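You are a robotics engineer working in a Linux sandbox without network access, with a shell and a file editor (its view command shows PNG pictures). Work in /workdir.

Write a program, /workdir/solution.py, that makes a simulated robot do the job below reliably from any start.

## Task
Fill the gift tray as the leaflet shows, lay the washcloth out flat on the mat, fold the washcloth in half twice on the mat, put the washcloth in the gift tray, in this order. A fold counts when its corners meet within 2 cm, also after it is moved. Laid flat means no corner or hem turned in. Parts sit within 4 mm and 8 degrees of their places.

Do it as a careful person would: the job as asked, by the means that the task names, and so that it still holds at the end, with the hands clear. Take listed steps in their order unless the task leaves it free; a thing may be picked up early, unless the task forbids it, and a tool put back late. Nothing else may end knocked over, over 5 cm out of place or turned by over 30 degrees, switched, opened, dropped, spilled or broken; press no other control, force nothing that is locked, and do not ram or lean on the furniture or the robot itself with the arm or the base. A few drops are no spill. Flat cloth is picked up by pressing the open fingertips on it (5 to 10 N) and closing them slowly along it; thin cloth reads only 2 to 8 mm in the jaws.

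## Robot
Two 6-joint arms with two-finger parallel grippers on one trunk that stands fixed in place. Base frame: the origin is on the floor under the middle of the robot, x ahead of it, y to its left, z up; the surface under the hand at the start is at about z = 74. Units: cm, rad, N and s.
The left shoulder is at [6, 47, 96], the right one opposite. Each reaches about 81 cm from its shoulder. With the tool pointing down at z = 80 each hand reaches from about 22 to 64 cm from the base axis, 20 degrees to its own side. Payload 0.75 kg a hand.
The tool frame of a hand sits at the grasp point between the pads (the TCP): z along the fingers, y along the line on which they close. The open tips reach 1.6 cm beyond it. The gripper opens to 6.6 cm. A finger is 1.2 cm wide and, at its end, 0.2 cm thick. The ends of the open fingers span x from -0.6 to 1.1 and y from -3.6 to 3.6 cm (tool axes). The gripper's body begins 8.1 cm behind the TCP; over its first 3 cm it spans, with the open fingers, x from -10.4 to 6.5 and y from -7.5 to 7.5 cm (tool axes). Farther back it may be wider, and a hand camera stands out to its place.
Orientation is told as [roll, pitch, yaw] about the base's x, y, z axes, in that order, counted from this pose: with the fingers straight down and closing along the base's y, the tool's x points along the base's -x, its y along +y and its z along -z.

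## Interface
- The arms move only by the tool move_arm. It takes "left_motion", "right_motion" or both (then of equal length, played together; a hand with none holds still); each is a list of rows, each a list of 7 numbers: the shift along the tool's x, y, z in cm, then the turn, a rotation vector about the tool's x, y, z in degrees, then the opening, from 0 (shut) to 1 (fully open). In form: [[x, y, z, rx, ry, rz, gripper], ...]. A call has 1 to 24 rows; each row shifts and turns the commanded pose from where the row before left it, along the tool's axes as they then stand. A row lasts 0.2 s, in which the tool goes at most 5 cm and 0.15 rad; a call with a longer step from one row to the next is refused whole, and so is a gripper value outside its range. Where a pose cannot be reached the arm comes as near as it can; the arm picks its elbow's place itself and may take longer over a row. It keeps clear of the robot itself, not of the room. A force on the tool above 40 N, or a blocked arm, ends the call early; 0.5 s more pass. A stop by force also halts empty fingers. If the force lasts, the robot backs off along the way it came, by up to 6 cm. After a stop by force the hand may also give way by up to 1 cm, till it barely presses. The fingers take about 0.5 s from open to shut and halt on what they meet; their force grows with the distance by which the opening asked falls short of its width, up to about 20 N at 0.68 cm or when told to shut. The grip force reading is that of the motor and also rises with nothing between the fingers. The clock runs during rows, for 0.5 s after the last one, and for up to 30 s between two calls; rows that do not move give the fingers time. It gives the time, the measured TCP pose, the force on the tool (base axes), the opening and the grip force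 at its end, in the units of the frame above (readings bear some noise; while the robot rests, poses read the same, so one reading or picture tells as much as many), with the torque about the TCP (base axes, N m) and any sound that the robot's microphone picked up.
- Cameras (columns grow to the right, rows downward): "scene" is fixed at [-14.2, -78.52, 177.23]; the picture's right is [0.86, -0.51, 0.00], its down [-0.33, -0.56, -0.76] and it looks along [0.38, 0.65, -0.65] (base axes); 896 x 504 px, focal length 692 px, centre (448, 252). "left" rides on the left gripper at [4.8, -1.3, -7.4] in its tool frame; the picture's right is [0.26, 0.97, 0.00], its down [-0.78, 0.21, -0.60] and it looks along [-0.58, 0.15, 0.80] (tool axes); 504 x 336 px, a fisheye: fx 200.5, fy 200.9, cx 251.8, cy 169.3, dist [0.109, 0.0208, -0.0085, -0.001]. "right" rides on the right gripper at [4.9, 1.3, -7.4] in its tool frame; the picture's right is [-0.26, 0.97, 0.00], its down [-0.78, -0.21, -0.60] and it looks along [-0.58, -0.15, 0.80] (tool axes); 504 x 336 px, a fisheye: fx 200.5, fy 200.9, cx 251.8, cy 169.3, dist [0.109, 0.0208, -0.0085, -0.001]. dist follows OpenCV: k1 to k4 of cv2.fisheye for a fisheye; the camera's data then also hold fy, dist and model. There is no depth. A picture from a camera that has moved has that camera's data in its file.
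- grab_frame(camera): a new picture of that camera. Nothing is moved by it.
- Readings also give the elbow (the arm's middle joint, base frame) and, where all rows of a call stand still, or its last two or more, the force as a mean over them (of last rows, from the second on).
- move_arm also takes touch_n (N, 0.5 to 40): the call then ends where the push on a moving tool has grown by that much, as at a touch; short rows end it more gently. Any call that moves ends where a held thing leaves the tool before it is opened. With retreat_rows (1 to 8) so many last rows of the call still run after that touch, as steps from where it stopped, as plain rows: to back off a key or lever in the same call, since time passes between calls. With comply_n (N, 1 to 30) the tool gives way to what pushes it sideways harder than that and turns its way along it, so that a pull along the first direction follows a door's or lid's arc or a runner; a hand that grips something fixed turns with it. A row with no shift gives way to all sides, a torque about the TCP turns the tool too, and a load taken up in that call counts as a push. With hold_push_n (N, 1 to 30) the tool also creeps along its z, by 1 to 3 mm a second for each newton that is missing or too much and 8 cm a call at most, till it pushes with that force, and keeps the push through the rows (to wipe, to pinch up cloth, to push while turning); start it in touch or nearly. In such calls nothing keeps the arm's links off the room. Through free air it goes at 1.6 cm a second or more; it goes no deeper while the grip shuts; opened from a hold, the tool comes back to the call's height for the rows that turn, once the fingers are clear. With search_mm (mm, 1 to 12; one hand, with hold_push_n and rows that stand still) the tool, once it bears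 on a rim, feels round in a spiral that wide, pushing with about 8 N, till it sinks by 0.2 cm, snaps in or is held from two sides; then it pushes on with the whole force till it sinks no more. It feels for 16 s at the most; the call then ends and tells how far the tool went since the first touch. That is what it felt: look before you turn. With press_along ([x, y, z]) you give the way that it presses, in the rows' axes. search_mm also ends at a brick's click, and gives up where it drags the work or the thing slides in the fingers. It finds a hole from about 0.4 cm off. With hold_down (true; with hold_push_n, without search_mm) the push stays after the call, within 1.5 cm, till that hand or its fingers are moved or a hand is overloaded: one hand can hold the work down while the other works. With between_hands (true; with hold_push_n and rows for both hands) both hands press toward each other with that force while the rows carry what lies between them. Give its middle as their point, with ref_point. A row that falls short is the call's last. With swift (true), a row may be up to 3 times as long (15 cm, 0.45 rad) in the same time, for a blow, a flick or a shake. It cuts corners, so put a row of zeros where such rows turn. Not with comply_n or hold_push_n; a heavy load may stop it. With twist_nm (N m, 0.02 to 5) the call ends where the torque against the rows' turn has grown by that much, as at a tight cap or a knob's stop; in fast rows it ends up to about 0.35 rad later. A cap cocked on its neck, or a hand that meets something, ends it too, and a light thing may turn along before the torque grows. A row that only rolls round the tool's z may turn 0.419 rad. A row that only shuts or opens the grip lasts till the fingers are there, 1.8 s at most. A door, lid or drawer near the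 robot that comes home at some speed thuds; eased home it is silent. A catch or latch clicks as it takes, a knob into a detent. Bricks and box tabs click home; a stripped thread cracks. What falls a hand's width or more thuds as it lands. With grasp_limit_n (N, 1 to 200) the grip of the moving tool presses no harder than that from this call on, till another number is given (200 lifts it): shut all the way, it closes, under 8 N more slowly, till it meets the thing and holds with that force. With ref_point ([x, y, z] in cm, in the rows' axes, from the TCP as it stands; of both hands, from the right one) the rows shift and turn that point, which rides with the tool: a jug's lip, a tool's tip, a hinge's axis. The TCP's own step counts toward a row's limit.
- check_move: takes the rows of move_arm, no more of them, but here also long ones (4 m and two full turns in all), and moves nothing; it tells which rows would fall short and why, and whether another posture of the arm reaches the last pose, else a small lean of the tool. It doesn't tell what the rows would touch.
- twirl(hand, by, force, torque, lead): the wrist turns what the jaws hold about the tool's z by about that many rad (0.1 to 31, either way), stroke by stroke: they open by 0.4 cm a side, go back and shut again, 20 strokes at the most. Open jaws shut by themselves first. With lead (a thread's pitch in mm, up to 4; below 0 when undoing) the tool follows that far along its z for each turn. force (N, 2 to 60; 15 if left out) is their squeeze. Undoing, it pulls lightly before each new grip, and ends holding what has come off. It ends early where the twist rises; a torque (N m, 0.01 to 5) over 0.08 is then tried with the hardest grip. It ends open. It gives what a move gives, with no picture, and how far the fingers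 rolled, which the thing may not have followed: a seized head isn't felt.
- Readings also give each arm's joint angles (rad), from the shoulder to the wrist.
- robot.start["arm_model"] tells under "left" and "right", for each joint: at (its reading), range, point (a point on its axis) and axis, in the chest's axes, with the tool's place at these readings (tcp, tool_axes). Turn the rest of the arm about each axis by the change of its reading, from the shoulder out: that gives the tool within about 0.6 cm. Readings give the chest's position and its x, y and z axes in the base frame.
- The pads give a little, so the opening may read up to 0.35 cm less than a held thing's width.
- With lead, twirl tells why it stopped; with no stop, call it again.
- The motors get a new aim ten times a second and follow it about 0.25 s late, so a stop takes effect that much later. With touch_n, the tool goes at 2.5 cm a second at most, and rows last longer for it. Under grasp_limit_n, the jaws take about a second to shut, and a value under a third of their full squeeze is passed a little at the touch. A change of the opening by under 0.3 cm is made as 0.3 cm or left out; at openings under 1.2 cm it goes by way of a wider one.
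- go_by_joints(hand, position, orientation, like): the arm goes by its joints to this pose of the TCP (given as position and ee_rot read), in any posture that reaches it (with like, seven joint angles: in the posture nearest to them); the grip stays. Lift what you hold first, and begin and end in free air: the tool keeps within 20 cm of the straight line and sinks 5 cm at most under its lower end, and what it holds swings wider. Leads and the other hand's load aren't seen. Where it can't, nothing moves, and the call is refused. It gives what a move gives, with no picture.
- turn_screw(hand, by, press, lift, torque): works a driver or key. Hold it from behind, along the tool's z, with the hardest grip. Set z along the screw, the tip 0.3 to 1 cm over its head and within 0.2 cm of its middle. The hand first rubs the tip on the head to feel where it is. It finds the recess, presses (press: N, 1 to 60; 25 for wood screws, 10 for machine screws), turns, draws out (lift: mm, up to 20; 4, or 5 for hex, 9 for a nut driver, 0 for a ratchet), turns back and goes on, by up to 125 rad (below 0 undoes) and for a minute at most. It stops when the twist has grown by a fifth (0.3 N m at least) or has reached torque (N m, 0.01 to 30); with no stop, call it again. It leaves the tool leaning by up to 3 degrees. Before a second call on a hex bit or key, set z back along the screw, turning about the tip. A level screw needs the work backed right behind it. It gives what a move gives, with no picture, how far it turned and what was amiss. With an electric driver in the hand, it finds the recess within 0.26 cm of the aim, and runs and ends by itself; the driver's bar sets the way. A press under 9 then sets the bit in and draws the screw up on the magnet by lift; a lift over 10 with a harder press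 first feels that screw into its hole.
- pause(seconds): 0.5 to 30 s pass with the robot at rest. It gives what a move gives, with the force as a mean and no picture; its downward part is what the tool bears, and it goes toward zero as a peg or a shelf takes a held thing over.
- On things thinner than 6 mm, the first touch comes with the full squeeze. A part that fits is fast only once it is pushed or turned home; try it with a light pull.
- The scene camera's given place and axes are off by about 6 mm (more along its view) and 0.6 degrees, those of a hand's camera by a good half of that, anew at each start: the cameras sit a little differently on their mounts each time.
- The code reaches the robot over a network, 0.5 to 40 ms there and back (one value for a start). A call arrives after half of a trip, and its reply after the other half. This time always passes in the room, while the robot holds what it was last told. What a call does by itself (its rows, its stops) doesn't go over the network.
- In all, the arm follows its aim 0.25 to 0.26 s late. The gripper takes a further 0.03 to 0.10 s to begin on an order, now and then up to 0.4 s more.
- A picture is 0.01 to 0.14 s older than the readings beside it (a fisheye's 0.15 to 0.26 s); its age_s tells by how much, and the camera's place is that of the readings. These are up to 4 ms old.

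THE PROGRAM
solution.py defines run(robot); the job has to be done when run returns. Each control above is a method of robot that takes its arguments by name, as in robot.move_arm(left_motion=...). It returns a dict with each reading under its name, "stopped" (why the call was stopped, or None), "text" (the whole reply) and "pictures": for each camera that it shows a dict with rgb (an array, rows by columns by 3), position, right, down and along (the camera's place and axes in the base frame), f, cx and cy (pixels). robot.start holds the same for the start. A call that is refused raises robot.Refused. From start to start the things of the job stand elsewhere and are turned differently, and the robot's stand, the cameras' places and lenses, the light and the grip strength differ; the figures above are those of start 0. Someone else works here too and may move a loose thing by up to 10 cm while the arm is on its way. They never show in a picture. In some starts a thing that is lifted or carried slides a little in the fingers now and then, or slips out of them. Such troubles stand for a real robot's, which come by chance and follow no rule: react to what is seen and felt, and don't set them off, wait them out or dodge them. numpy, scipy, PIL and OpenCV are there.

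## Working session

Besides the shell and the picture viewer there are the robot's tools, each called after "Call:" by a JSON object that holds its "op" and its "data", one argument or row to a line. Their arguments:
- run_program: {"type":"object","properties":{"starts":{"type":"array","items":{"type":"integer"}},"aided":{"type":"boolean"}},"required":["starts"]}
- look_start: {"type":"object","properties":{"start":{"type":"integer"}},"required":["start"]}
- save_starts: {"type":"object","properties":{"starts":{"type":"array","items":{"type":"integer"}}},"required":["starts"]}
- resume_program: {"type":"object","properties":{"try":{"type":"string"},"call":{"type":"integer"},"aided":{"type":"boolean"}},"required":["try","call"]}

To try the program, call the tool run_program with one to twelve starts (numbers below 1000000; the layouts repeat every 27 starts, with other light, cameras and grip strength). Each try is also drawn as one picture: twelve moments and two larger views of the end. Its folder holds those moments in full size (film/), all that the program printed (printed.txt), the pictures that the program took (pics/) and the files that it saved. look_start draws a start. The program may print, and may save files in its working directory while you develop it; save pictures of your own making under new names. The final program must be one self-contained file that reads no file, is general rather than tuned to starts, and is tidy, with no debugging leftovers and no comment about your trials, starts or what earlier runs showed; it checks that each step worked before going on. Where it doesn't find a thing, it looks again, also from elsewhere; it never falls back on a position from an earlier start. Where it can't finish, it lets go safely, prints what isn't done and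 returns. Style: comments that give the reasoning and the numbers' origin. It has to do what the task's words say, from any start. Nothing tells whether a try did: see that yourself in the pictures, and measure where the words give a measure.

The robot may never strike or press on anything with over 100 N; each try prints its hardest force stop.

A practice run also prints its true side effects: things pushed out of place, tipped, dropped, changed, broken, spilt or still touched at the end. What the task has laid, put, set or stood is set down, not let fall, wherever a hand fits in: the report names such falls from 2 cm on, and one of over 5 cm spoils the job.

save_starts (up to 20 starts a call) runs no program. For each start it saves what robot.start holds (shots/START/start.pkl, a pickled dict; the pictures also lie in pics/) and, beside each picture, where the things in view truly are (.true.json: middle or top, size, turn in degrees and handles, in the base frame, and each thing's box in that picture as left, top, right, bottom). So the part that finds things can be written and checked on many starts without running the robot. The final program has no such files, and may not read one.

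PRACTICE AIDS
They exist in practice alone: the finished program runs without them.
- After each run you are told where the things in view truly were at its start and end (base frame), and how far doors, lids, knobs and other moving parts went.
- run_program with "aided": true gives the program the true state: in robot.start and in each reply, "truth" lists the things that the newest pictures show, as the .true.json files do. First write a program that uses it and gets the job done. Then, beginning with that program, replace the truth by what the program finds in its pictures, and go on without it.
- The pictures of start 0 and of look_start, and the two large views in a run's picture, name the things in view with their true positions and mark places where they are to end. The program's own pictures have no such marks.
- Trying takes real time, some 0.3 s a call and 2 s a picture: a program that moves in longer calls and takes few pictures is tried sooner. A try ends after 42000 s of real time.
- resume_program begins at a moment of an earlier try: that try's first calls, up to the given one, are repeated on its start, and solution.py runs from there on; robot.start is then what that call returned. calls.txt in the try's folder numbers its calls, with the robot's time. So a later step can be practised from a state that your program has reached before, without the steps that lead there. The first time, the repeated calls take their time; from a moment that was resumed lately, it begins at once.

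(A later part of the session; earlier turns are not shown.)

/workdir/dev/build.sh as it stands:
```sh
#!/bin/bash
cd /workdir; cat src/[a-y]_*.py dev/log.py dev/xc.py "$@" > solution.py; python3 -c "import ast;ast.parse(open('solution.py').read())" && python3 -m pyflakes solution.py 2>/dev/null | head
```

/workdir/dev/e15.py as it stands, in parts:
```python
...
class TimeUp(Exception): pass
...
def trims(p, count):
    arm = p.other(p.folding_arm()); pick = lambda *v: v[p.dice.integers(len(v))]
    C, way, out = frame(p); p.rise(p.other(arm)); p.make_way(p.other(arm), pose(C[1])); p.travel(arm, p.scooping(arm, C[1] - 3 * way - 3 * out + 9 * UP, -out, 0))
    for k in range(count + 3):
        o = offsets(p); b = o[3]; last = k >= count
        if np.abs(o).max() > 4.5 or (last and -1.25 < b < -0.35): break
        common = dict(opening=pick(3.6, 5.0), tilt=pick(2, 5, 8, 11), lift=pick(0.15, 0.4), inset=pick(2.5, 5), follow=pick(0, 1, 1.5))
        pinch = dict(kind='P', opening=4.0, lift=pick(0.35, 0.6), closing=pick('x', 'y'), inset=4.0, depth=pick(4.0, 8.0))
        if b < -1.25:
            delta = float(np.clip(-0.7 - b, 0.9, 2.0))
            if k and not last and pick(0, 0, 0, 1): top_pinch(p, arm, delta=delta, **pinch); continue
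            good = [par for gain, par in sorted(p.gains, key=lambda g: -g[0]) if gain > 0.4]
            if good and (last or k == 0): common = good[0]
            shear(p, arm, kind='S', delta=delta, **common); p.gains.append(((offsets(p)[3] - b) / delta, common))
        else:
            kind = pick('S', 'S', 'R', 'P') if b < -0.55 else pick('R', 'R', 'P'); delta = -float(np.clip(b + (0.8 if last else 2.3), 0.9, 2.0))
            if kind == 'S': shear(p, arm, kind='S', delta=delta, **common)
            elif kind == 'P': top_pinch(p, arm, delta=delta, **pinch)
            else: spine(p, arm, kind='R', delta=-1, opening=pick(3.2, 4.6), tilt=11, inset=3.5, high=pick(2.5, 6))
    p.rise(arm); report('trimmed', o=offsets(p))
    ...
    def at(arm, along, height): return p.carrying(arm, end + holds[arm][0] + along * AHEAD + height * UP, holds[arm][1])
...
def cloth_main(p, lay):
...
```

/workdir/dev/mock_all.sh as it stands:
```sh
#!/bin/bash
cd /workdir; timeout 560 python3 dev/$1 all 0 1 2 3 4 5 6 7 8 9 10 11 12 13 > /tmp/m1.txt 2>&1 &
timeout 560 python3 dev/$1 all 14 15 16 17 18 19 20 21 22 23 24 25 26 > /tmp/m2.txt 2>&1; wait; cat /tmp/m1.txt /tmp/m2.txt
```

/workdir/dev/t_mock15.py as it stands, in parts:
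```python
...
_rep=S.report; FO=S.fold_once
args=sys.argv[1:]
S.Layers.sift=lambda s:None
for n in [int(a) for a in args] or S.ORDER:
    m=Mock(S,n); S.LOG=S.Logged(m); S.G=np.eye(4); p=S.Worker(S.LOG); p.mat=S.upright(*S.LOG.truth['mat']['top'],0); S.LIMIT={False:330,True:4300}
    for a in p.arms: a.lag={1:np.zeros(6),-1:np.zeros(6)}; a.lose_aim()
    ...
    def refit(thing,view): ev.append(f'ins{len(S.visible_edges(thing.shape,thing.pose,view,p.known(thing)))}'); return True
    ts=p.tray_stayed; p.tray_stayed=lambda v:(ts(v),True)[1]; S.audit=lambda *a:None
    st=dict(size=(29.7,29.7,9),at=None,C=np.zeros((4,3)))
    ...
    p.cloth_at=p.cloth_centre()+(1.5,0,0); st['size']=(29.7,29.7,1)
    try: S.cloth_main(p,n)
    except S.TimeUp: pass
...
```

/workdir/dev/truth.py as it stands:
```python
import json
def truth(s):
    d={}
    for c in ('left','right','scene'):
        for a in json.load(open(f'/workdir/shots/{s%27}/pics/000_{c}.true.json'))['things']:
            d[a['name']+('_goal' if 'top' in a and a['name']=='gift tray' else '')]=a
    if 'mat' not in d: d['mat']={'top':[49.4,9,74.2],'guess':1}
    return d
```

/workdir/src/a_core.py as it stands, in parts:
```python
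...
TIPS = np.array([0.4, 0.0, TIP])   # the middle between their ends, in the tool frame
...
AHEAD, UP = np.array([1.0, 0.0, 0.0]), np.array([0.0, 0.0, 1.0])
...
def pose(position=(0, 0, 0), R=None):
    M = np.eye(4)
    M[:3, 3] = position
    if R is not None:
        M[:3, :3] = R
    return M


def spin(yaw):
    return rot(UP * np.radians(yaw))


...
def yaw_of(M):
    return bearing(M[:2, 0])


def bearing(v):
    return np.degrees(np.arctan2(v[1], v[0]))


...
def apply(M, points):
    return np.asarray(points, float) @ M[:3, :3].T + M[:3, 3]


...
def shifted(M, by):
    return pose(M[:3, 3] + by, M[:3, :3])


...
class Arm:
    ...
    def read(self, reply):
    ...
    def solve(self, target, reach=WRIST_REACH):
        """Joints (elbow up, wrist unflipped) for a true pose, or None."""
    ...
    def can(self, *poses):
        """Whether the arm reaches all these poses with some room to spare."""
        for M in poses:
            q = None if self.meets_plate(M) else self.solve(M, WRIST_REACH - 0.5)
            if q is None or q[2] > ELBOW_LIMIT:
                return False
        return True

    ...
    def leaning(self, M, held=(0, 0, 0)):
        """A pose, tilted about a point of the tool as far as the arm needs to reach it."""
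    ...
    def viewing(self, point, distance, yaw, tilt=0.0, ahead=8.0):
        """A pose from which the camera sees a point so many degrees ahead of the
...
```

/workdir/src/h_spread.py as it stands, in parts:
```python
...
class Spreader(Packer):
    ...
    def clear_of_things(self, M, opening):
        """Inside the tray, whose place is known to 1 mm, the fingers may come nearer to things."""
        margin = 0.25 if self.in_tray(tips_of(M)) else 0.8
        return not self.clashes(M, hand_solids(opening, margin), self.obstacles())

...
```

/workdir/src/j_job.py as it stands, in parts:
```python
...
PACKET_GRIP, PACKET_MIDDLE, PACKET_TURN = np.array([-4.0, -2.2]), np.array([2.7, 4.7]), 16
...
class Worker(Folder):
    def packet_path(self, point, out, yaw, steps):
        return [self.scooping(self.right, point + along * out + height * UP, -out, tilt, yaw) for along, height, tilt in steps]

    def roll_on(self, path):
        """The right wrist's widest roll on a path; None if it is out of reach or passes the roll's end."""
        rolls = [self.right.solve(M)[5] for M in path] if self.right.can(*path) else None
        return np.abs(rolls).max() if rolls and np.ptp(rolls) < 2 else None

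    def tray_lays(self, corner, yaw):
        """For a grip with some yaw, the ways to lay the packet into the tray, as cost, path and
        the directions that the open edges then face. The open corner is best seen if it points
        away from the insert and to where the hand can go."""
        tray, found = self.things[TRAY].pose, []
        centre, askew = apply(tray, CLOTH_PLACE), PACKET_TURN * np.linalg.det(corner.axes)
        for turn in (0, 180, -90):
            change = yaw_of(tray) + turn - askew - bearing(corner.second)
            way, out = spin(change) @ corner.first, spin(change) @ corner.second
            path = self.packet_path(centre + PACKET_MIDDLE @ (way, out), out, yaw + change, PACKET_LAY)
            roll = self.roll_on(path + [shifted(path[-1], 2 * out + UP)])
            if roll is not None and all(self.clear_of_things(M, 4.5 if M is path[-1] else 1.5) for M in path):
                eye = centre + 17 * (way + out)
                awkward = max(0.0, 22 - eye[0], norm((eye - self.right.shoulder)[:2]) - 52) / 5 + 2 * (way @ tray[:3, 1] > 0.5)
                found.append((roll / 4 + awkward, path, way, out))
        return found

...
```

```bash
cd /workdir && sed -i 's/    arm = p.other(p.folding_arm()); pick = lambda/    arm = p.nearest(frame(p)[0][1]); pick = lambda/' dev/e15.py && dev/build.sh dev/e15.py && sed -i 's/S.LIMIT={False:330,True:4300}/S.LIMIT={False:330,True:330}/' dev/t_mock15.py && timeout 500 python3 dev/t_mock15.py 24 19 | cut -c1-1500; cat src/e_bench.py
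```

```text
24 mat 49,9 once S5:5 R11:-1 S5:5 S11:11 S5:5 pressed:11[38, 20] down:12[38, -5] one two slide once R11:-1 S5:5 S5:5 S2:2 pressed:11[38, 20] down:12[38, -5] t 336 cpu 6 ['LOST the washcloth cannot be carried to the tray', 'LOST the washcloth cannot be carried to the tray']
19 mat 39,-21 slide once S5:5 P0:0 S5:5 R11:-8 P0:0 S5:5 S11:11 S2:2 S2:2 R11:-8 S2:2 S8:8 S8:8 P0:0 S2:2 pressed:11[36, -31] down:0[35, -6] cshut:26[32, -7] claid:25[32, -7] one two t 356 cpu 6 []


# ---------------------------------------------------------------------------
# Looking for things, moving among them, taking them and setting them down
# ---------------------------------------------------------------------------

def hand_solids(width, margin):
    """Fingers and body of a hand; the camera stands out at the body's front."""
    return finger_solids(width, margin) + [
        box_solid((-10.4 - margin, -7.5 - margin, -25), (6.5 + margin, 7.5 + margin, -8.1 + margin)),
        box_solid((2, -3.5, -12), (7.0 + margin, 3.5, -6.5 + margin))]


def inside(points, solids):
    return np.any([(points @ solid[:, :3].T <= solid[:, 3]).all(-1) for solid in solids], axis=0)


def backed(M, distance):
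    return M @ pose((0, 0, -distance))


class Grip:
    """A way to hold a thing: a point between the fingertips in its frame, the
    direction (yaw) in which the jaws close, what they then read and how far they open
    before, and a tilt about the line of closing."""

    def __init__(self, point, closing, width, opening, tilt=0.0):
        R = rot(np.radians(tilt) * heading(closing)) @ spin(closing - 90) @ DOWN_AXES
        self.tool = pose(point - R @ TIPS, R)
        self.width, self.opening, self.cost = width, opening, 0.0


# For each shape, best first: the height of the fingertips above its foot, the
# direction of closing, its width there and the opening. In its place the insert
# stands 1.1 cm above the rim, and the gifts have neighbours along x, but for the
# soap, which has the card along y. The tips end 1.3 cm or more above the insert.
GRIPS = {INSERT: [(2.1, 90, 5.8, 6.6)], REST: [(0.9, 90, 3.2, 5.0)],
         CARD: [(3.4, 90, 0.25, 3.0), (4.6, 0, 6.0, 6.6)], SOAP: [(2.9, 0, 6.0, 6.6), (2.9, 90, 2.2, 4.2)],
         CANDLE: [(2.9, 90, 4.2, 6.2)], BOTTLE: [(3.3, 90, 3.2, 5.2)], BALM: [(3.6, 90, 1.7, 3.8)]}


def grips(shape, places):
    """The grips with level jaws and fingers from above at all of a thing's places,
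    the most upright first. Past 50 degrees the hand's body would touch the table."""
    # An insert that has fallen among the gifts may have to be taken off its middle.
    offsets = (0, 4, -4) if shape is INSERT and places[0][2, 3] > MAT_TOP + 0.25 else (0,)
    kinds, found = [(pose((x, 0, height)), *kind) for x in offsets for height, *kind in GRIPS[shape]], []
    if shape is SOAP:   # lying flat, it can also be taken by its top and its foot
        kinds.append((pose(shape.middle, rot([0, np.pi / 2, 0])), 0, shape.size[2], 6.2))
    for rank, (frame, closing, width, opening) in enumerate(kinds):
        # On a thing that lies, the tips reach past its middle as far as the table allows.
        room = (places[0] @ frame)[2, 3] - apply(places[0], shape.points)[:, 2].min()
        for flip, tilt in itertools.product((0, 180), range(-90, 91, 5)):
            grip = Grip(np.zeros(3), closing + flip, width, opening, tilt)
            lean = lean_of(places[0] @ frame @ grip.tool)
            bite = min(0.9, room - 0.15 - np.sin(np.radians(lean))) * (lean_of(places[0]) > 45)
            grip.tool = frame @ backed(grip.tool, -max(0.0, bite))
            tools = [place @ grip.tool for place in places]
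            grip.cost = max(map(lean_of, tools)) / 10 + 10 * rank
            if all(M[2, 2] < 0 and lean_of(M) <= 51 and abs(M[2, 1]) < 0.4 for M in tools):
                found.append(grip)
    return sorted(found, key=lambda grip: grip.cost)


# The arm strays by 2 to 3 mm even on a short way, and the seats leave 1.5 to 2 mm
# in all. So a part comes in tilted and short of its seat: its low side dips in,
# meets the far wall and draws the light tray along, till the high side drops in too.
# The slopes along x and y (degrees) are about two thirds of those that would jam.
ENTRY_SLOPES = {INSERT: (3, 4.5), CARD: (6, 12), SOAP: (7, 7), CANDLE: (10, 10), BOTTLE: (13, 13), BALM: (18, 18)}
ENTRY_SHORT, ENTRY_PAST = 0.28, 0.2


class Entry:
    """A sweep of a part over its seat in a level direction, in the axes of the seat's rim."""

    def __init__(self, shape, way):
        self.way = np.sign(way) if shape.period else unit(way)
        self.slope = np.radians(ENTRY_SLOPES[shape]) * self.way[:2]
        self.start = -ENTRY_SHORT * self.way
        dips = np.abs(self.slope) * shape.size[:2] / 2
        # A block goes across first, so that its long sides guide it while it goes along.
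        self.legs = [self.way * (0, 1, 0), self.way * (1, 0, 0)] if shape.period else [self.way]
        # The height of the foot's middle when it lands, and of its high side above that.
        self.landing, self.dip = (dips[0] - dips[1], dips[0]) if shape.period else (0.0, norm(dips))

    def at(self, place, z, shares=(1, 1)):
        return pose(place * (1, 1, 0) + UP * z, rot(np.cross(UP, np.r_[self.slope * shares, 0])))


# The share of a thing's edge points that a true fit has at least, where it is not 0.45.
LEAST_SHARE = {TRAY: 0.3, CARD: 0.3, INSERT: 0.55}


class Bench(Body):
    """The robot with what it knows of its table."""

    def __init__(self, robot):
        super().__init__(robot)
        self.things = {shape: Thing(shape) for shape in (TRAY, INSERT, REST, CARD, SOAP, CANDLE, BOTTLE, BALM)}
        self.mat = None
        self.cloth_points = np.zeros((0, 3))

    def known(self, *but):
        return [thing for thing in self.things.values() if thing.offset is not None and thing not in but]

    def load(self, arm):
        return [thing for thing in self.known() if thing.rides_on(arm)]

    def busy(self, arm):
        """Whether a hand holds a thing, or up to four layers of cloth."""
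        return bool(self.load(arm)) or (arm.opening == 0 and 0.12 < arm.width < 1.5)

    def floor(self, point):
        on_mat = np.abs(apply(inv(self.mat), point)[:2]).max() < MAT_HALF
        return MAT_TOP if on_mat else TABLE

    def other(self, arm):
        return self.right if arm is self.left else self.left

    def nearest(self, point):
        return self.left if point[1] > 0 else self.right

    # ---- moving

    def obstacles(self, *but):
        return np.vstack([np.zeros((0, 3))] + [thing.points for thing in self.known(*but)])

    @staticmethod
    def clashes(M, solids, points):
        """Whether solids in the tool frame would hold any of the points at the pose M."""
        return inside(apply(inv(M), points[norm(points - M[:3, 3]) < 22]), solids).any()

    def solids(self, arm, width, margin):
        """The hand and a box round each thing that it carries, in the tool frame."""
        solids = hand_solids(width, margin)
        for thing in self.load(arm):
            to_thing = inv(thing.pose) @ arm.tool
            box = box_solid(thing.shape.low - margin, thing.shape.high + margin)
            solids.append(np.c_[box[:, :3] @ to_thing[:3, :3], box[:, 3] - box[:, :3] @ to_thing[:3, 3]])
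        return solids

    def move(self, arm, *path, **options):
        arrived = super().move(arm, *path, **options)
        self.check_hold(arm)
        return arrived

    def travel(self, arm, goal, opening=None, speed=25.0):
        """Goes up, across and down to a pose. A load goes no higher than it takes to
        clear the things on the way: what slips from a low hand does not fall far."""
        self.make_way(self.other(arm), goal)
        load, start = self.load(arm), arm.tool
        solids = self.solids(arm, max(arm.width, opening or 0), 0.8)
        points = np.vstack([self.obstacles(*load), self.cloth_points])
        lowest = min(start[2, 3], goal[2, 3]) if load else TABLE + 12
        for z in lowest + np.arange(0, 24):
            ends = [M if z <= M[2, 3] else arm.leaning(raised(M, z - M[2, 3])) for M in (start, goal)]
            joints = [arm.solve(M, WRIST_REACH + 0.7) for M in ends]
            if any(q is None for q in joints):
                continue
            way = [pose(ends[0][:3, 3] + share * (ends[1] - ends[0])[:3, 3],
                        arm.true(joints[0] + share * (joints[1] - joints[0]))[:3, :3])
                   for share in np.linspace(0, 1, 24)[1:-1]]
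            # Under way the arm sags by up to 1.5 cm more than where it comes to rest.
            sags = [min(1.5, *(norm((M - end)[:2, 3]) / 3 for end in ends)) for M in way]
            if not any(self.clashes(raised(M, -sag), solids, points) or arm.meets_plate(M) for M, sag in zip(way, sags)):
                break
        path = [M for M, plain in zip(ends, (start, goal)) if M is not plain] + [goal]
        if not self.move(arm, *path, speed=speed, opening=opening):
            raise Lost(f"the {arm.name} hand was stopped on its way")

    def parking(self, arm):
        return arm.reaching((30, arm.side * 38, 102), -arm.side * 50, 10)

    def rise(self, arm):
        """Lifts a low hand straight up, clear of all that stands on the table."""
        above = arm.leaning(raised(arm.tool, TABLE + 13 - arm.tool[2, 3]))
        if arm.tool[2, 3] < TABLE + 11.5 and arm.can(above):
            self.move(arm, above)

    def make_way(self, arm, goal):
        """Parks an empty hand if it is within 32 cm of where the other one is going."""
        near = arm.side * (arm.tool[1, 3] - goal[1, 3]) < 32
        if near and not self.busy(arm) and norm(arm.tool[:3, 3] - self.parking(arm)[:3, 3]) > 3:
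            self.rise(arm)
            self.move(arm, self.parking(arm), speed=25)

    # ---- looking

    def area(self):
        """The table within reach; it ends 2.4 cm before the mat, and 70 cm either side of its middle."""
        x, y = self.mat[:2, 3]
        return (x - MAT_HALF - 1.4, max(-72, y - 66)), (68, min(60, y + 66))

    def survey(self, turn=0.0):
        """Pictures of the whole table from three distances a side. A loaded hand stays."""
        arms = [arm for arm in self.arms if not self.busy(arm)]
        views = [self.look(arm) for arm in self.arms if arm not in arms]
        for arm in arms:
            self.rise(arm)
        for x, z, tilt in ((26, 103, 0), (37, 104, 4), (45, 102, 16)):
            paths = {arm: [arm.reaching((x, arm.side * (31 - turn / 3), z), -arm.side * turn, tilt)] for arm in arms}
            self.move_both(paths, 25, {arm: FULL_OPEN for arm in arms})
            views += [self.look(arm) for arm in arms]
        return views

    def views_of(self, arm, point, distance):
        """Pictures of a place from two sides, for depth."""
        views = []
        for turn, ahead in ((-35, 0), (35, 14)):
            M = arm.viewing(point, distance, arm.azimuth(point) + turn, 0, ahead)
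            if M is not None:
                aside = shifted(M, heading(arm.azimuth(point) + 90) * turn * distance / 130)
                self.travel(arm, aside if arm.can(aside) else M, FULL_OPEN)
                views.append(self.look(arm))
        return views

    def spot(self, thing, views, area, fallen=False):
        """Searches pictures for a thing; True if it is there."""
        floors = [TABLE + 0.25]
        insert = self.things[INSERT]
        if thing.shape in POCKETS and insert.carrier is self.things[TRAY]:
            floors += [insert.pose[2, 3] + INSERT_TOP - depth for depth in (0, POCKET_DEPTH)]
        if thing.shape is CARD:
            floors.append(TABLE + 0.9)   # in its rest
        riders = [other for other in self.known() if other.rides_on(thing)]
        last, seat = None if thing.offset is None else thing.pose, None
        host = self.things[TRAY] if thing is insert else insert
        if thing.shape in SEATS and last is not None and host.rides_on(self.things[TRAY]) | (thing is insert):
            seat = host.pose @ SEATS[thing.shape]
            seat = seat if norm((seat - last)[:2, 3]) < 3 else None
        M = search(thing.shape, views, self.known(thing, *riders), area, floors, last, seat, fallen)
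        if M is None:
            return False
        if thing.offset is not None and thing.shape.period < 360 and M[2, 2] > 0.9:
            # Of the turns that look alike, the one nearest to the last known is meant.
            change = yaw_of(thing.pose) - yaw_of(M)
            M = M @ upright(0, 0, 0, change - (wrap(change, 180) if thing.shape.period else 0))
        support = self.support(thing, M)
        if lean_of(M) > 60:   # the pictures tell the height of a lying thing less well than its floor does
            floor = support.pose[2, 3] + TRAY_FLOOR if support else self.floor(M[:3, 3])
            M = raised(M, max(0.0, floor - apply(M, thing.shape.points)[:, 2].min()))
        thing.settle(M, support)
        if thing.shape is TRAY and insert.seated:
            any(self.refit(insert, view) for view in views)
        return True

    def support(self, thing, M):
        """The thing that another one stands in, if any."""
        for shape in (INSERT, REST, TRAY) if thing.shape in POCKETS else (TRAY,) if thing.shape is INSERT else ():
            host = self.things[shape]
            if host.offset is not None and (np.abs(apply(inv(host.pose), M[:3, 3])[:2]) < shape.size[:2] / 2).all():
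                return host
        return None

    def around(self, place):
        low, high = self.area()
        return np.maximum(place[:2] - 16, low), np.minimum(place[:2] + 16, high)

    def find(self, thing, places=(), fallen=False):
        """Looks for a thing round its last place, or closely at other likely places,
        and then over the whole table, twice. Returns the pictures that show it."""
        spots = [] if thing.offset is None else [(thing.middle, 30), (thing.middle, 19)]
        for place, distance in spots + [(place, 19) for place in places]:
            place = np.r_[place[:2], TABLE + 2]
            arm = self.nearest(place)
            if self.busy(arm):   # the other hand looks across, from well away
                arm, distance = self.other(arm), distance + 22
            views = self.views_of(arm, place, distance)
            if views and self.spot(thing, views, self.around(place), fallen):
                return views
        for turn in (0, 60):
            views = self.survey(turn)
            if self.spot(thing, views, self.area(), fallen):
                return views
        raise Trouble(f"the {thing.name} was not found")

    def refit(self, thing, view, swivels=()):
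        """Corrects a thing's pose by a close picture; False if it is not about there.
        A held thing is also tried as if it had swivelled in the jaws by so many degrees."""
        if thing.shape is CARD and isinstance(thing.carrier, Thing):
            thing = thing.carrier   # seen from above, a standing card is a mere line
        held = isinstance(thing.carrier, Arm)
        spread, axes = (HELD, view.tool) if held else (ASKEW if 5 < lean_of(thing.pose) < 85 else RESTING, None)
        reaches = (5.0, 11.0, 25.0)
        if thing.shape is TRAY:
            # From close by its pale, parallel edges are mistaken for one another, and
            # the pictures that found it are better. This one only confirms them.
            spread, reaches = np.array(RESTING) / 25, (3.5,)
        fits = []
        while len(fits) < len(reaches) and not any(fit[1] > 0.75 for fit in fits):
            fits.append(fit_shape(thing.shape, thing.pose, [view], self.known(thing), reaches[len(fits)], spread, axes))
        M, share, count = max(fits, key=lambda fit: fit[1])
        for swivel in swivels:
            guess = view.tool @ pose(R=rot([0, np.radians(swivel), 0])) @ thing.offset
            fit = fit_shape(thing.shape, guess, [view], self.known(thing), 14.0, spread, axes)
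            if fit[1] > share + 0.08:
                M, share, count = fit
        say("refit", thing.name, "held" * held, to_six(inv(thing.pose) @ M) * [1, 1, 1, 57, 57, 57], round(share, 2), count)
        if share < LEAST_SHARE.get(thing.shape, 0.45) or count < 20:
            return False
        if thing.shape is INSERT and thing.seated:
            # The insert is a close fit in the tray and far easier to see, so it places both.
            tray = M @ inv(BAY)
            thing.carrier.settle(upright(*tray[:2, 3], M[2, 3] - TRAY_FLOOR, yaw_of(tray)), None)
        else:
            thing.settle(M, thing.carrier)
        return True

    # ---- taking and setting down

    def riders(self, thing):
        return [other for other in self.known() if other.rides_on(thing)]

    def top(self, thing):
        return max(other.points[:, 2].max() for other in [thing] + self.riders(thing))

    def best_grip(self, arm, thing, *places):
        """The cheapest grip that suits all the places, or None. Leaning costs, and so
        does a wrist near the end of its roll, which leaves no room to correct."""
        points, best = self.obstacles(thing, *self.riders(thing)), None
        for grip in grips(thing.shape, places):
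            tools = [place @ grip.tool for place in places]
            if best and grip.cost >= best.cost:
                break
            if not all(arm.can(M, backed(M, 4)) for M in tools):
                continue
            if any(self.clashes(M, hand_solids(grip.opening if M is tools[0] else grip.width + 0.8, 0.1), points)
                   for M in tools):
                continue
            roll = max(abs(arm.solve(M)[5]) for M in tools)
            grip.cost += roll / 10 + 10 * max(0.0, roll - 2.7)
            if not best or grip.cost < best.cost:
                best = grip
        return best

    def check_hold(self, arm):
        """Raises Lost if the thing in a hand has slipped out: the jaws have closed."""
        for thing in self.load(arm):
            if thing.carrier is arm and arm.width < 0.5 * thing.held_width:
                thing.settle(thing.pose, None)
                raise Lost(f"the {thing.name} slipped out of the {arm.name} hand")

    def close_on(self, arm, thing, grip, limit=200):
        """Brings the jaws round a thing and shuts them. Returns the tool's target."""
        depth = self.top(thing) - apply(thing.pose @ grip.tool, TIPS)[2]
        self.travel(arm, arm.leaning(backed(thing.pose @ grip.tool, depth + 2.5)), grip.opening)
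        # The last look comes as late as it can, for the thing may have been moved.
        if not self.refit(thing, self.look(arm)):
            raise Lost(f"the {thing.name} is no longer where it was")
        target = thing.pose @ grip.tool
        self.move(arm, backed(target, depth + 0.7), speed=10)
        self.creep(arm, backed(target, depth + 0.5), TIPS, 0.15, 2)
        self.move(arm, target, speed=3, free=False, touch_n=20)
        say("take", thing.name, apply(inv(target), apply(arm.tool, TIPS)) - TIPS, arm.force)
        if (inv(target) @ arm.tool)[2, 3] > -0.6:
            self.grip(arm, 0, limit)
            say("width", arm.width, arm.squeeze)
            # The pads give by up to 0.35 cm.
            if max(grip.width - 0.5, grip.width / 3) < arm.width < grip.width + 0.25:
                return target
            self.grip(arm, grip.opening)
        self.move(arm, backed(target, depth + 2.0), speed=10)
        raise Lost(f"the {arm.name} hand missed the {thing.name}")

    def take(self, arm, thing, goal):
        """Grips a thing so that it can be set down at the goal, and lifts it clear."""
        grip = self.best_grip(arm, thing, thing.pose, goal)
        if grip is None:
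            raise Lost(f"the {arm.name} hand has no grip on the {thing.name}")
        target = self.close_on(arm, thing, grip)
        # A thing that stands in a seat must leave it straight up.
        lift = 2.4 if thing.carrier in (self.things[REST], self.things[INSERT]) else 1.5
        # Closing centres the thing between the pads, and squares it to them.
        slide = (inv(arm.tool) @ target)[:3, 3] * (1, 0, 1)
        thing.settle(arm.tool @ pose(slide) @ inv(grip.tool), arm)
        thing.held_width = arm.width
        self.move(arm, raised(target, lift), speed=8)

    def let_go(self, arm, thing, carrier):
        """Opens the jaws by no more than neighbours allow, and backs off."""
        thing.settle(thing.pose, carrier)
        self.grip(arm, min(arm.width + 1.4, FULL_OPEN))
        self.move(arm, arm.leaning(backed(arm.tool, self.top(thing) - apply(arm.tool, TIPS)[2] + 2.5)), speed=12)

    def hover(self, arm, thing, goal):
        """Carries a thing to a pose and sees how it now sits in the jaws."""
        self.travel(arm, goal @ inv(thing.offset), speed=18)
        view = self.look(arm)
        self.check_hold(arm)
        self.refit(thing, view)
        return view

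    def set_down(self, arm, thing, goal):
        self.hover(arm, thing, raised(goal, 1.5))
        self.move(arm, raised(goal, -0.25) @ inv(thing.offset), speed=6, free=False)
        say("set down", thing.name, to_six(inv(goal) @ thing.pose), arm.force)
        self.let_go(arm, thing, None)
        thing.settle(shifted(goal, (thing.pose - goal)[:3, 3] * (1, 1, 0)), None)

    def lookout(self, arm, thing, host, mouth):
        """A place near a seat's mouth from where the held thing leaves edges of the
        host in view, both lengthwise and across. Near and low places are preferred."""
        solids, points = self.solids(arm, arm.width, 0.6), self.obstacles(thing)
        stand_in, choices = Thing(thing.shape), [(0.0, (0, 0, 7))]
        for offset in itertools.product((0, -5, 5), (4, -4, 10), (2.5, 7)):
            stand_in.settle(mouth @ pose(offset), None)
            M = stand_in.pose @ inv(thing.offset)
            if arm.can(M) and not self.clashes(M, solids, points):
                edges = visible_edges(host.shape, host.pose, arm.view.moved_to(M), self.known(host, thing) + [stand_in])
                shown = min(45, *np.abs(edges[:, 3:5]).sum(0))
                choices.append((shown - norm(offset) / 2 - 2 * offset[2], offset))
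        return mouth @ pose(max(choices)[1])

    def entries(self, arm, thing, host, mouth):
        """The sweeps that the arm can make without touching the parts nearby. It
        strays most along its reach, so those that go that way come first."""
        inward = host.pose[:3, :3].T @ heading(arm.azimuth(mouth[:3, 3]) + 180) * (1, 1, 0)
        solids, points, found = hand_solids(arm.width, 0.15), self.obstacles(thing), []
        for turn in (0, 180, 90, 270):
            way = spin(turn) @ inward
            if thing.shape is INSERT:
                way[1] = 1.0   # toward the end wall, not the small stops
            entry = Entry(thing.shape, way)
            tools = [mouth @ M @ inv(thing.offset) for M in (entry.at(entry.start, 1.0), entry.at(0.4 * entry.way, -0.5))]
            if arm.can(*tools) and not any(self.clashes(M, solids, points) for M in tools):
                found.append(entry)
        return found

    def sweep(self, arm, thing, mouth, entry, depth):
        """Works a held part into its seat; True if it went all the way down."""
        def go(place, z, shares, speed=1.5):
            self.move(arm, mouth @ entry.at(place, z, shares) @ inv(thing.offset), speed=speed, free=False)
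            say("sweep", np.r_[place[:2], z], to_six(inv(mouth) @ thing.pose) * [1, 1, 1, 57, 57, 57], arm.force)
            return (inv(mouth) @ thing.pose)[:3, 3]

        above = mouth @ entry.at(entry.start, entry.dip + 0.5) @ inv(thing.offset)
        self.travel(arm, raised(above, 0.7), speed=12)
        self.move(arm, above, speed=4)
        self.creep(arm, above, thing.offset[:3, 3], 0.15, 2)
        say("way", entry.way)
        # The arm gives by 1 cm to 8 N, and a part that hangs by one end swivels in the jaws
        # from 5 N on. So the aim lies only 3 mm below the part, and runs ahead of it
        # till friction is overcome.
        aim, shares = entry.start, (1, 1)
        foot = go(aim, entry.landing - 0.3, shares, 2)
        rim = max(0.0, foot[2] - entry.landing)
        for leg in entry.legs:
            if leg is not entry.legs[0]:
                foot = go(aim + 0.2 * entry.legs[0], rim - entry.landing - 0.25, shares)
                aim, shares = foot + 0.1 * entry.legs[0], (1, 0)
            for lead in (0.3, 0.7, 1.1):
                aim = aim + leg * (ENTRY_PAST + lead - aim @ leg)
                foot = go(aim, max(foot[2] - 0.25, -0.7), shares)
                if foot @ leg > ENTRY_PAST - 0.05:
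                    break
        # It keeps pushing on, tilted, till the high side is well below the rim.
        for z in (0.55, 0.85):
            aim = aim + 0.25 * entry.way
            foot = go(aim, rim - entry.dip - z, shares)
            if foot[2] < rim - entry.dip - 0.25:
                foot = go(foot, min(foot[2] - 0.3, -1.1), (0, 0), 2)
                return go(foot, -depth - 0.4, (0, 0), 3)[2] < rim + 0.45 - depth
        return False

    def tap(self, arm, card, mouth):
        """Pictures do not tell how far the card stands out of the jaws, and it slides under a
        push. So it is touched down on the wood between its slot and the soap's pocket."""
        place = mouth @ pose((0, -0.82, 0))
        self.travel(arm, raised(place, 1.2) @ inv(card.offset), speed=12)
        self.move(arm, raised(place, -0.45) @ inv(card.offset), speed=3, free=False)
        say("tap", to_six(inv(place) @ card.pose) * [1, 1, 1, 57, 57, 57], arm.force)
        card.settle(raised(card.pose, (mouth - card.pose)[2, 3]), arm)

    def fit_in(self, arm, thing, host, seat, depth, tries):
        """Puts a held thing into its seat (a pose in the host), so deep below a rim.
        False if it would not go in; it is then still held."""
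        def mouth():
            return host.pose @ raised(seat, depth)

        for attempt in range(tries):
            view = self.hover(arm, thing, self.lookout(arm, thing, host, mouth()))
            if not self.refit(host, view):
                self.find(self.things[TRAY])
                self.refit(host, self.hover(arm, thing, self.lookout(arm, thing, host, mouth())))
            entries = self.entries(arm, thing, host, mouth())
            if not entries:
                break
            if thing.shape is CARD:
                self.tap(arm, thing, mouth())
            if self.sweep(arm, thing, mouth(), entries[attempt % len(entries)], depth):
                # The tray has come along: the seat is where the part is.
                tray = self.things[TRAY]
                tray.settle(shifted(tray.pose, (thing.pose - host.pose @ seat)[:3, 3] * (1, 1, 0)), None)
                self.let_go(arm, thing, host)
                thing.settle(host.pose @ seat, host)
                return True
            # It may have swivelled, so it comes out with room to spare and is looked at.
            height = mouth()[2, 3] + 1.0 + thing.shape.size[0] / 10 - thing.pose[2, 3]
            self.move(arm, arm.leaning(raised(arm.tool, height)), speed=6)
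            self.refit(thing, self.look(arm), (-10, 10, -20, 20, -30, 30))
        return False

    def persist(self, thing, step, tries=5):
        """Runs a step on a thing; after a failed grasp it finds the thing and starts over."""
        for _ in range(tries):
            try:
                return step()
            except Lost as reason:
                say("LOST", reason)
                # It may have been moved along with what it stands in.
                tray, rest = self.things[TRAY], self.things[REST]
                if thing.rides_on(tray):
                    self.find(tray)
                sought = rest if thing.rides_on(rest) else thing
                if not isinstance(sought.carrier, Arm):
                    views = self.find(sought, fallen=True)
                    # What has fallen may have knocked the gifts over.
                    for gift in self.known(sought, *(self.things[shape] for shape in (TRAY, INSERT, REST, CARD))):
                        if gift.carrier in (tray, None) and norm(gift.middle - sought.middle) < 18:
                            self.spot(gift, views, self.around(gift.middle), fallen=True)
        raise Trouble(f"the {thing.name} could not be handled")
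```

```bash
cd /workdir && grep -n "all" dev/t_mock13.py | head; sed -i "s/^args=sys.argv\[1:\]/args=sys.argv[1:]\nif args[:1]==['all']: args=args[1:]; S.FULL=list(range(27)); S.trims=lambda *a:None/" dev/t_mock15.py; sed -i "s/    ts=p.tray_stayed;/    p.find=lambda *a,**k:None; ts=p.tray_stayed;/" dev/t_mock15.py; dev/mock_all.sh t_mock15.py | cut -c1-400
```

```text
13:if args[:1]==['all']: S.FULL=list(range(27)); args=args[1:] or S.FULL; S.nudge_strip=lambda *a:None; S.Layers.sift=lambda s:None
0 mat 39,9 slide once pressed:11[36, 20] down:8[35, -5] cshut:26[32, -5] claid:25[32, -21] t 153 cpu 4 []
1 mat 44,-6 once pressed:11[36, -20] down:8[35, 5] cshut:26[32, 5] claid:25[42, -39] t 146 cpu 3 []
2 mat 39,-1 slide once pressed:11[36, -18] down:12[35, 8] cshut:26[32, 7] claid:25[47, -50] t 165 cpu 4 []
3 mat 39,-1 slide once pressed:11[36, -18] down:12[35, 8] cshut:26[32, 7] claid:25[40, -32] t 157 cpu 4 []
4 mat 49,9 once pressed:11[38, 20] down:12[38, -5] cshut:26[35, -5] claid:25[41, -28] t 142 cpu 3 []
5 mat 39,-1 slide once pressed:11[36, -18] down:12[35, 8] cshut:26[32, 7] claid:25[52, -43] t 164 cpu 4 []
6 mat 39,-1 slide once pressed:11[36, -18] down:12[35, 8] cshut:26[32, 7] claid:25[50, -47] t 169 cpu 4 []
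7 mat 39,-21 slide once pressed:11[36, -31] down:0[35, -6] cshut:26[32, -7] claid:25[48, -66] t 168 cpu 4 []
8 mat 39,-11 slide once pressed:11[36, -21] down:4[35, 4] cshut:26[32, 3] claid:25[47, -60] t 170 cpu 4 []
9 mat 39,-11 slide once pressed:11[36, -21] down:4[35, 4] cshut:26[32, 3] claid:25[45, -45] t 157 cpu 3 []
10 mat 39,-6 slide once pressed:11[36, -20] down:8[35, 5] cshut:26[32, 5] claid:25[46, -55] t 164 cpu 4 []
11 mat 39,-11 slide once pressed:11[36, -21] down:4[35, 4] cshut:26[32, 3] claid:25[52, -58] t 162 cpu 4 []
12 mat 49,-11 once pressed:11[38, -21] down:8[38, 4] cshut:26[35, 3] claid:25[43, -42] t 146 cpu 3 []
13 mat 44,4 once pressed:11[36, 20] down:8[35, -5] cshut:26[32, -5] claid:25[51, -38] t 145 cpu 3 []
14 mat 39,-1 slide once pressed:11[36, -18] down:12[35, 8] cshut:26[32, 7] claid:25[43, -48] t 164 cpu 4 []
15 mat 39,-1 slide once pressed:11[36, -18] down:12[35, 8] cshut:26[32, 7] claid:25[43, -38] t 162 cpu 4 []
16 mat 44,-6 once pressed:11[36, -20] down:8[35, 5] cshut:26[32, 5] claid:25[41, -39] t 145 cpu 3 []
17 mat 39,-1 slide once pressed:11[36, -18] down:12[35, 8] cshut:26[32, 7] claid:25[42, -50] t 164 cpu 4 []
18 mat 39,-1 slide once pressed:11[36, -18] down:12[35, 8] cshut:26[32, 7] claid:25[50, -40] t 163 cpu 3 []
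19 mat 39,-21 slide once pressed:11[36, -31] down:0[35, -6] cshut:26[32, -7] claid:25[43, -49] t 164 cpu 4 []
20 mat 39,-1 slide once pressed:11[36, -18] down:12[35, 8] cshut:26[32, 7] claid:25[51, -39] t 158 cpu 4 []
21 mat 44,-6 once pressed:11[36, -20] down:8[35, 5] cshut:26[32, 5] claid:25[50, -58] t 152 cpu 4 []
22 mat 39,-11 slide once pressed:11[36, -21] down:4[35, 4] cshut:26[32, 3] claid:25[43, -41] t 157 cpu 4 []
23 mat 39,9 slide once pressed:11[36, 20] down:8[35, -5] cshut:26[32, -5] claid:25[42, -26] t 152 cpu 4 []
24 mat 49,9 once pressed:11[38, 20] down:12[38, -5] t 96 cpu 2 ['LOST the washcloth cannot be carried to the tray']
25 mat 39,-11 slide once pressed:11[36, -21] down:4[35, 4] cshut:26[32, 3] claid:25[41, -43] t 163 cpu 4 []
26 mat 44,-6 once pressed:11[36, -20] down:8[35, 5] cshut:26[32, 5] claid:25[51, -46] t 146 cpu 3 []
```

```bash
cd /workdir && cat > /tmp/dbg.py <<'E'
import sys; sys.argv=['x','all','24']
src=open('/workdir/dev/t_mock15.py').read()
src=src.replace("    try: S.cloth_main(p,n)","""    def tp(corner):
        arm,out=p.right,corner.second; print('corner',corner.point,corner.first,out,'tray',T[S.TRAY].pose[:3,3],S.yaw_of(T[S.TRAY].pose),S.apply(T[S.TRAY].pose,S.CLOTH_PLACE))
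        for yaw in S.bearing(out)+np.array([90,-90]):
            path=p.packet_path(corner.at(*S.PACKET_GRIP,0),out,yaw,((0,-1,12),(0,-1,26))+S.PACKET_LIFT); above=arm.viewing(corner.at(-1,-1,0),21,yaw,0,5)
            print('yaw',yaw,[arm.can(M) for M in path],above is not None,[None if arm.solve(M) is None else arm.solve(M)[3:].round(2) for M in [above]+path])
            tray=T[S.TRAY].pose; centre,askew=S.apply(tray,S.CLOTH_PLACE),S.PACKET_TURN*np.linalg.det(corner.axes)
            for turn in (0,180,-90,90):
                change=S.yaw_of(tray)+turn-askew-S.bearing(out); way,o=S.spin(change)@corner.first,S.spin(change)@out
                path=p.packet_path(centre+S.PACKET_MIDDLE@(way,o),o,yaw+change,S.PACKET_LAY)
                print('  ',turn,round(S.bearing(o)),[arm.can(M) for M in path],[p.clear_of_things(M,4.5 if M is path[-1] else 1.5) for M in path],[None if arm.solve(M) is None else arm.solve(M)[3:].round(1).tolist() for M in path])
        raise S.TimeUp()
    p.take_packet=tp
    try: S.cloth_main(p,n)""")
exec(src)
E
python3 /tmp/dbg.py
```

```text
corner [33.1  -8.55 74.2 ] [-0. -1.  0.] [-1.  0.  0.] tray [ 52.1 -35.1  74. ] 28.0 [ 53.65 -38.01  74.5 ]
yaw 270.0 [True, False, False, True, True, True] True [array([0.  , 1.12, 2.5 ]), array([-0.25,  0.8 ,  2.77]), None, None, array([-0.38,  0.9 ,  2.81]), array([-0.14,  1.25,  2.47]), array([-0.07,  1.38,  2.42])]
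   0 44 [True, True, True, True, True] [True, True, True, True, True] [[-0.1, 1.3, -2.2], [-0.1, 1.3, -2.1], [-0.2, 1.5, -2.0], [-0.2, 1.6, -2.0], [-0.2, 1.5, -1.9]]
   180 -136 [True, True, True, True, True] [True, True, True, True, True] [[0.0, 1.5, 1.0], [0.1, 1.1, 0.9], [0.4, 0.7, 0.6], [0.6, 0.5, 0.2], [0.7, 0.5, 0.1]]
   -90 -46 [True, True, True, True, True] [True, True, True, True, True] [[0.1, 1.4, -0.5], [0.2, 1.3, -0.6], [0.3, 1.5, -0.7], [0.3, 1.5, -0.8], [0.3, 1.5, -0.8]]
   90 134 [True, True, True, True, True] [True, True, True, True, False] [[-0.1, 1.3, 2.4], [-0.2, 1.1, 2.6], [-0.5, 0.8, 3.0], [-0.7, 0.7, -3.0], [-0.7, 0.7, -2.9]]
yaw 90.0 [True, True, True, True, True, True] True [array([-0.  ,  1.28, -0.61]), array([-0.25,  0.83, -0.37]), array([-0.64,  0.72,  0.04]), array([-0.56,  0.8 , -0.09]), array([-0.38,  0.92, -0.33]), array([-0.14,  1.28, -0.66]), array([-0.07,  1.34, -0.71])]
   0 44 [True, True, True, True, True] [True, True, True, True, True] [[-0.1, 1.3, 1.0], [-0.1, 1.3, 1.0], [-0.2, 1.5, 1.1], [-0.2, 1.6, 1.2], [-0.2, 1.6, 1.2]]
   180 -136 [True, True, True, True, False] [True, True, True, True, True] [[0.0, 1.5, -2.1], [0.1, 1.1, -2.2], [0.4, 0.7, -2.6], [0.7, 0.5, -2.9], None]
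   -90 -46 [True, True, True, True, True] [True, True, True, True, True] [[0.1, 1.3, 2.7], [0.2, 1.3, 2.6], [0.3, 1.5, 2.4], [0.3, 1.5, 2.3], [0.3, 1.5, 2.3]]
   90 134 [True, True, True, True, True] [True, True, True, True, False] [[-0.1, 1.3, -0.7], [-0.2, 1.1, -0.6], [-0.5, 0.8, -0.1], [-0.7, 0.7, 0.1], [-0.7, 0.7, 0.2]]
24 mat 49,9 once pressed:11[38, 20] down:12[38, -5] t 96 cpu 2 []
```

```bash
cd /workdir && python3 - <<'E'
s=open('src/j_job.py').read()
s=s.replace("roll = self.roll_on(path + [shifted(path[-1], 2 * out + UP)])","roll = self.roll_on(path + [self.right.leaning(shifted(path[-1], 2 * out + UP), TIPS)])")
open('src/j_job.py','w').write(s)
E
dev/build.sh dev/e15.py; timeout 500 python3 dev/t_mock15.py all 24 4 12 13 | cut -c1-300; python3 -c "print([324+l for l in (1,13,19,10,17,8,14,24,25)])"
```

```text
24 mat 49,9 once pressed:11[38, 20] down:12[38, -5] cshut:26[35, -5] claid:20[55, -33] t 140 cpu 3 []
4 mat 49,9 once pressed:11[38, 20] down:12[38, -5] cshut:26[35, -5] claid:25[41, -28] t 142 cpu 3 []
12 mat 49,-11 once pressed:11[38, -21] down:8[38, 4] cshut:26[35, 3] claid:25[43, -42] t 146 cpu 3 []
13 mat 44,4 once pressed:11[36, 20] down:8[35, -5] cshut:26[32, -5] claid:25[51, -38] t 145 cpu 3 []
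[325, 337, 343, 334, 341, 332, 338, 348, 349]
```

```bash
cd /workdir && (LY=st timeout 280 python3 dev/t_mock7b.py 7 8 14 24 25 > /tmp/m1.txt 2>&1 & LY=cb timeout 280 python3 dev/t_mock7b.py 7 8 14 24 25 > /tmp/m2.txt 2>&1; wait); cat /tmp/m1.txt /tmp/m2.txt | cut -c1-330
```

```text
7 LYING [-3. -4.] at [ 40. -65.] r:soap >31,-14,-162 r:soap/4.8 >30,-12,-162 r:soap (0,-4) EXC Trouble('done') t 165 cpu 13 []
8 LYING [-4. -7.] at [ 47. -64.] r:soap/20.0 >39,-10,-148 r:soap/5.2 >38,-8,-148 r:soap (-0,-4) EXC Trouble('done') t 160 cpu 13 []
14 LYING [ -5. -10.] at [ 35. -50.] r:soap/20.2 >36,-12,-98 r:soap/4.7 >34,-12,-98 r:soap (0,10) EXC Trouble('done') t 149 cpu 17 []
24 LYING [-2. -4.] at [ 51. -43.] r:soap >36,-12,-90 r:soap/4.7 >34,-12,-90 r:soap (0,10) EXC Trouble('done') t 158 cpu 23 []
25 LYING [-5. -7.] at [ 43. -47.] r:soap >40,-6,48 r:soap/4.7 >42,-8,48 r:soap (0,10) EXC Trouble('done') t 182 cpu 16 []
7 LYING [ 4. 21.] at [ 45. -39.] r:candle >31,-14,110 r:candle/4.8 >30,-12,110 r:candle (0,4) EXC Trouble('done') t 186 cpu 12 []
8 LYING [-5. 22.] at [ 29. -34.] r:candle >36,-6,-46 r:candle/4.7 >38,-8,-46 r:candle (0,4) EXC Trouble('done') t 167 cpu 9 []
14 LYING [ 9. 19.] at [ 49. -23.] r:candle/5.2 >50,-25,-59 r:candle (0,4) EXC Trouble('done') t 160 cpu 5 []
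24 LYING [-5. 19.] at [ 38. -20.] r:candle/2.2 >36,-12,-180 r:candle/4.7 >34,-12,-180 r:candle (0,4) EXC Trouble('done') t 186 cpu 23 []
25 LYING [-14.  18.] at [ 67. -56.] r:candle/0.7 >31,-14,121 r:candle/4.7 >30,-12,121 r:candle (-5,-4) EXC Trouble('done') t 189 cpu 12 []
```

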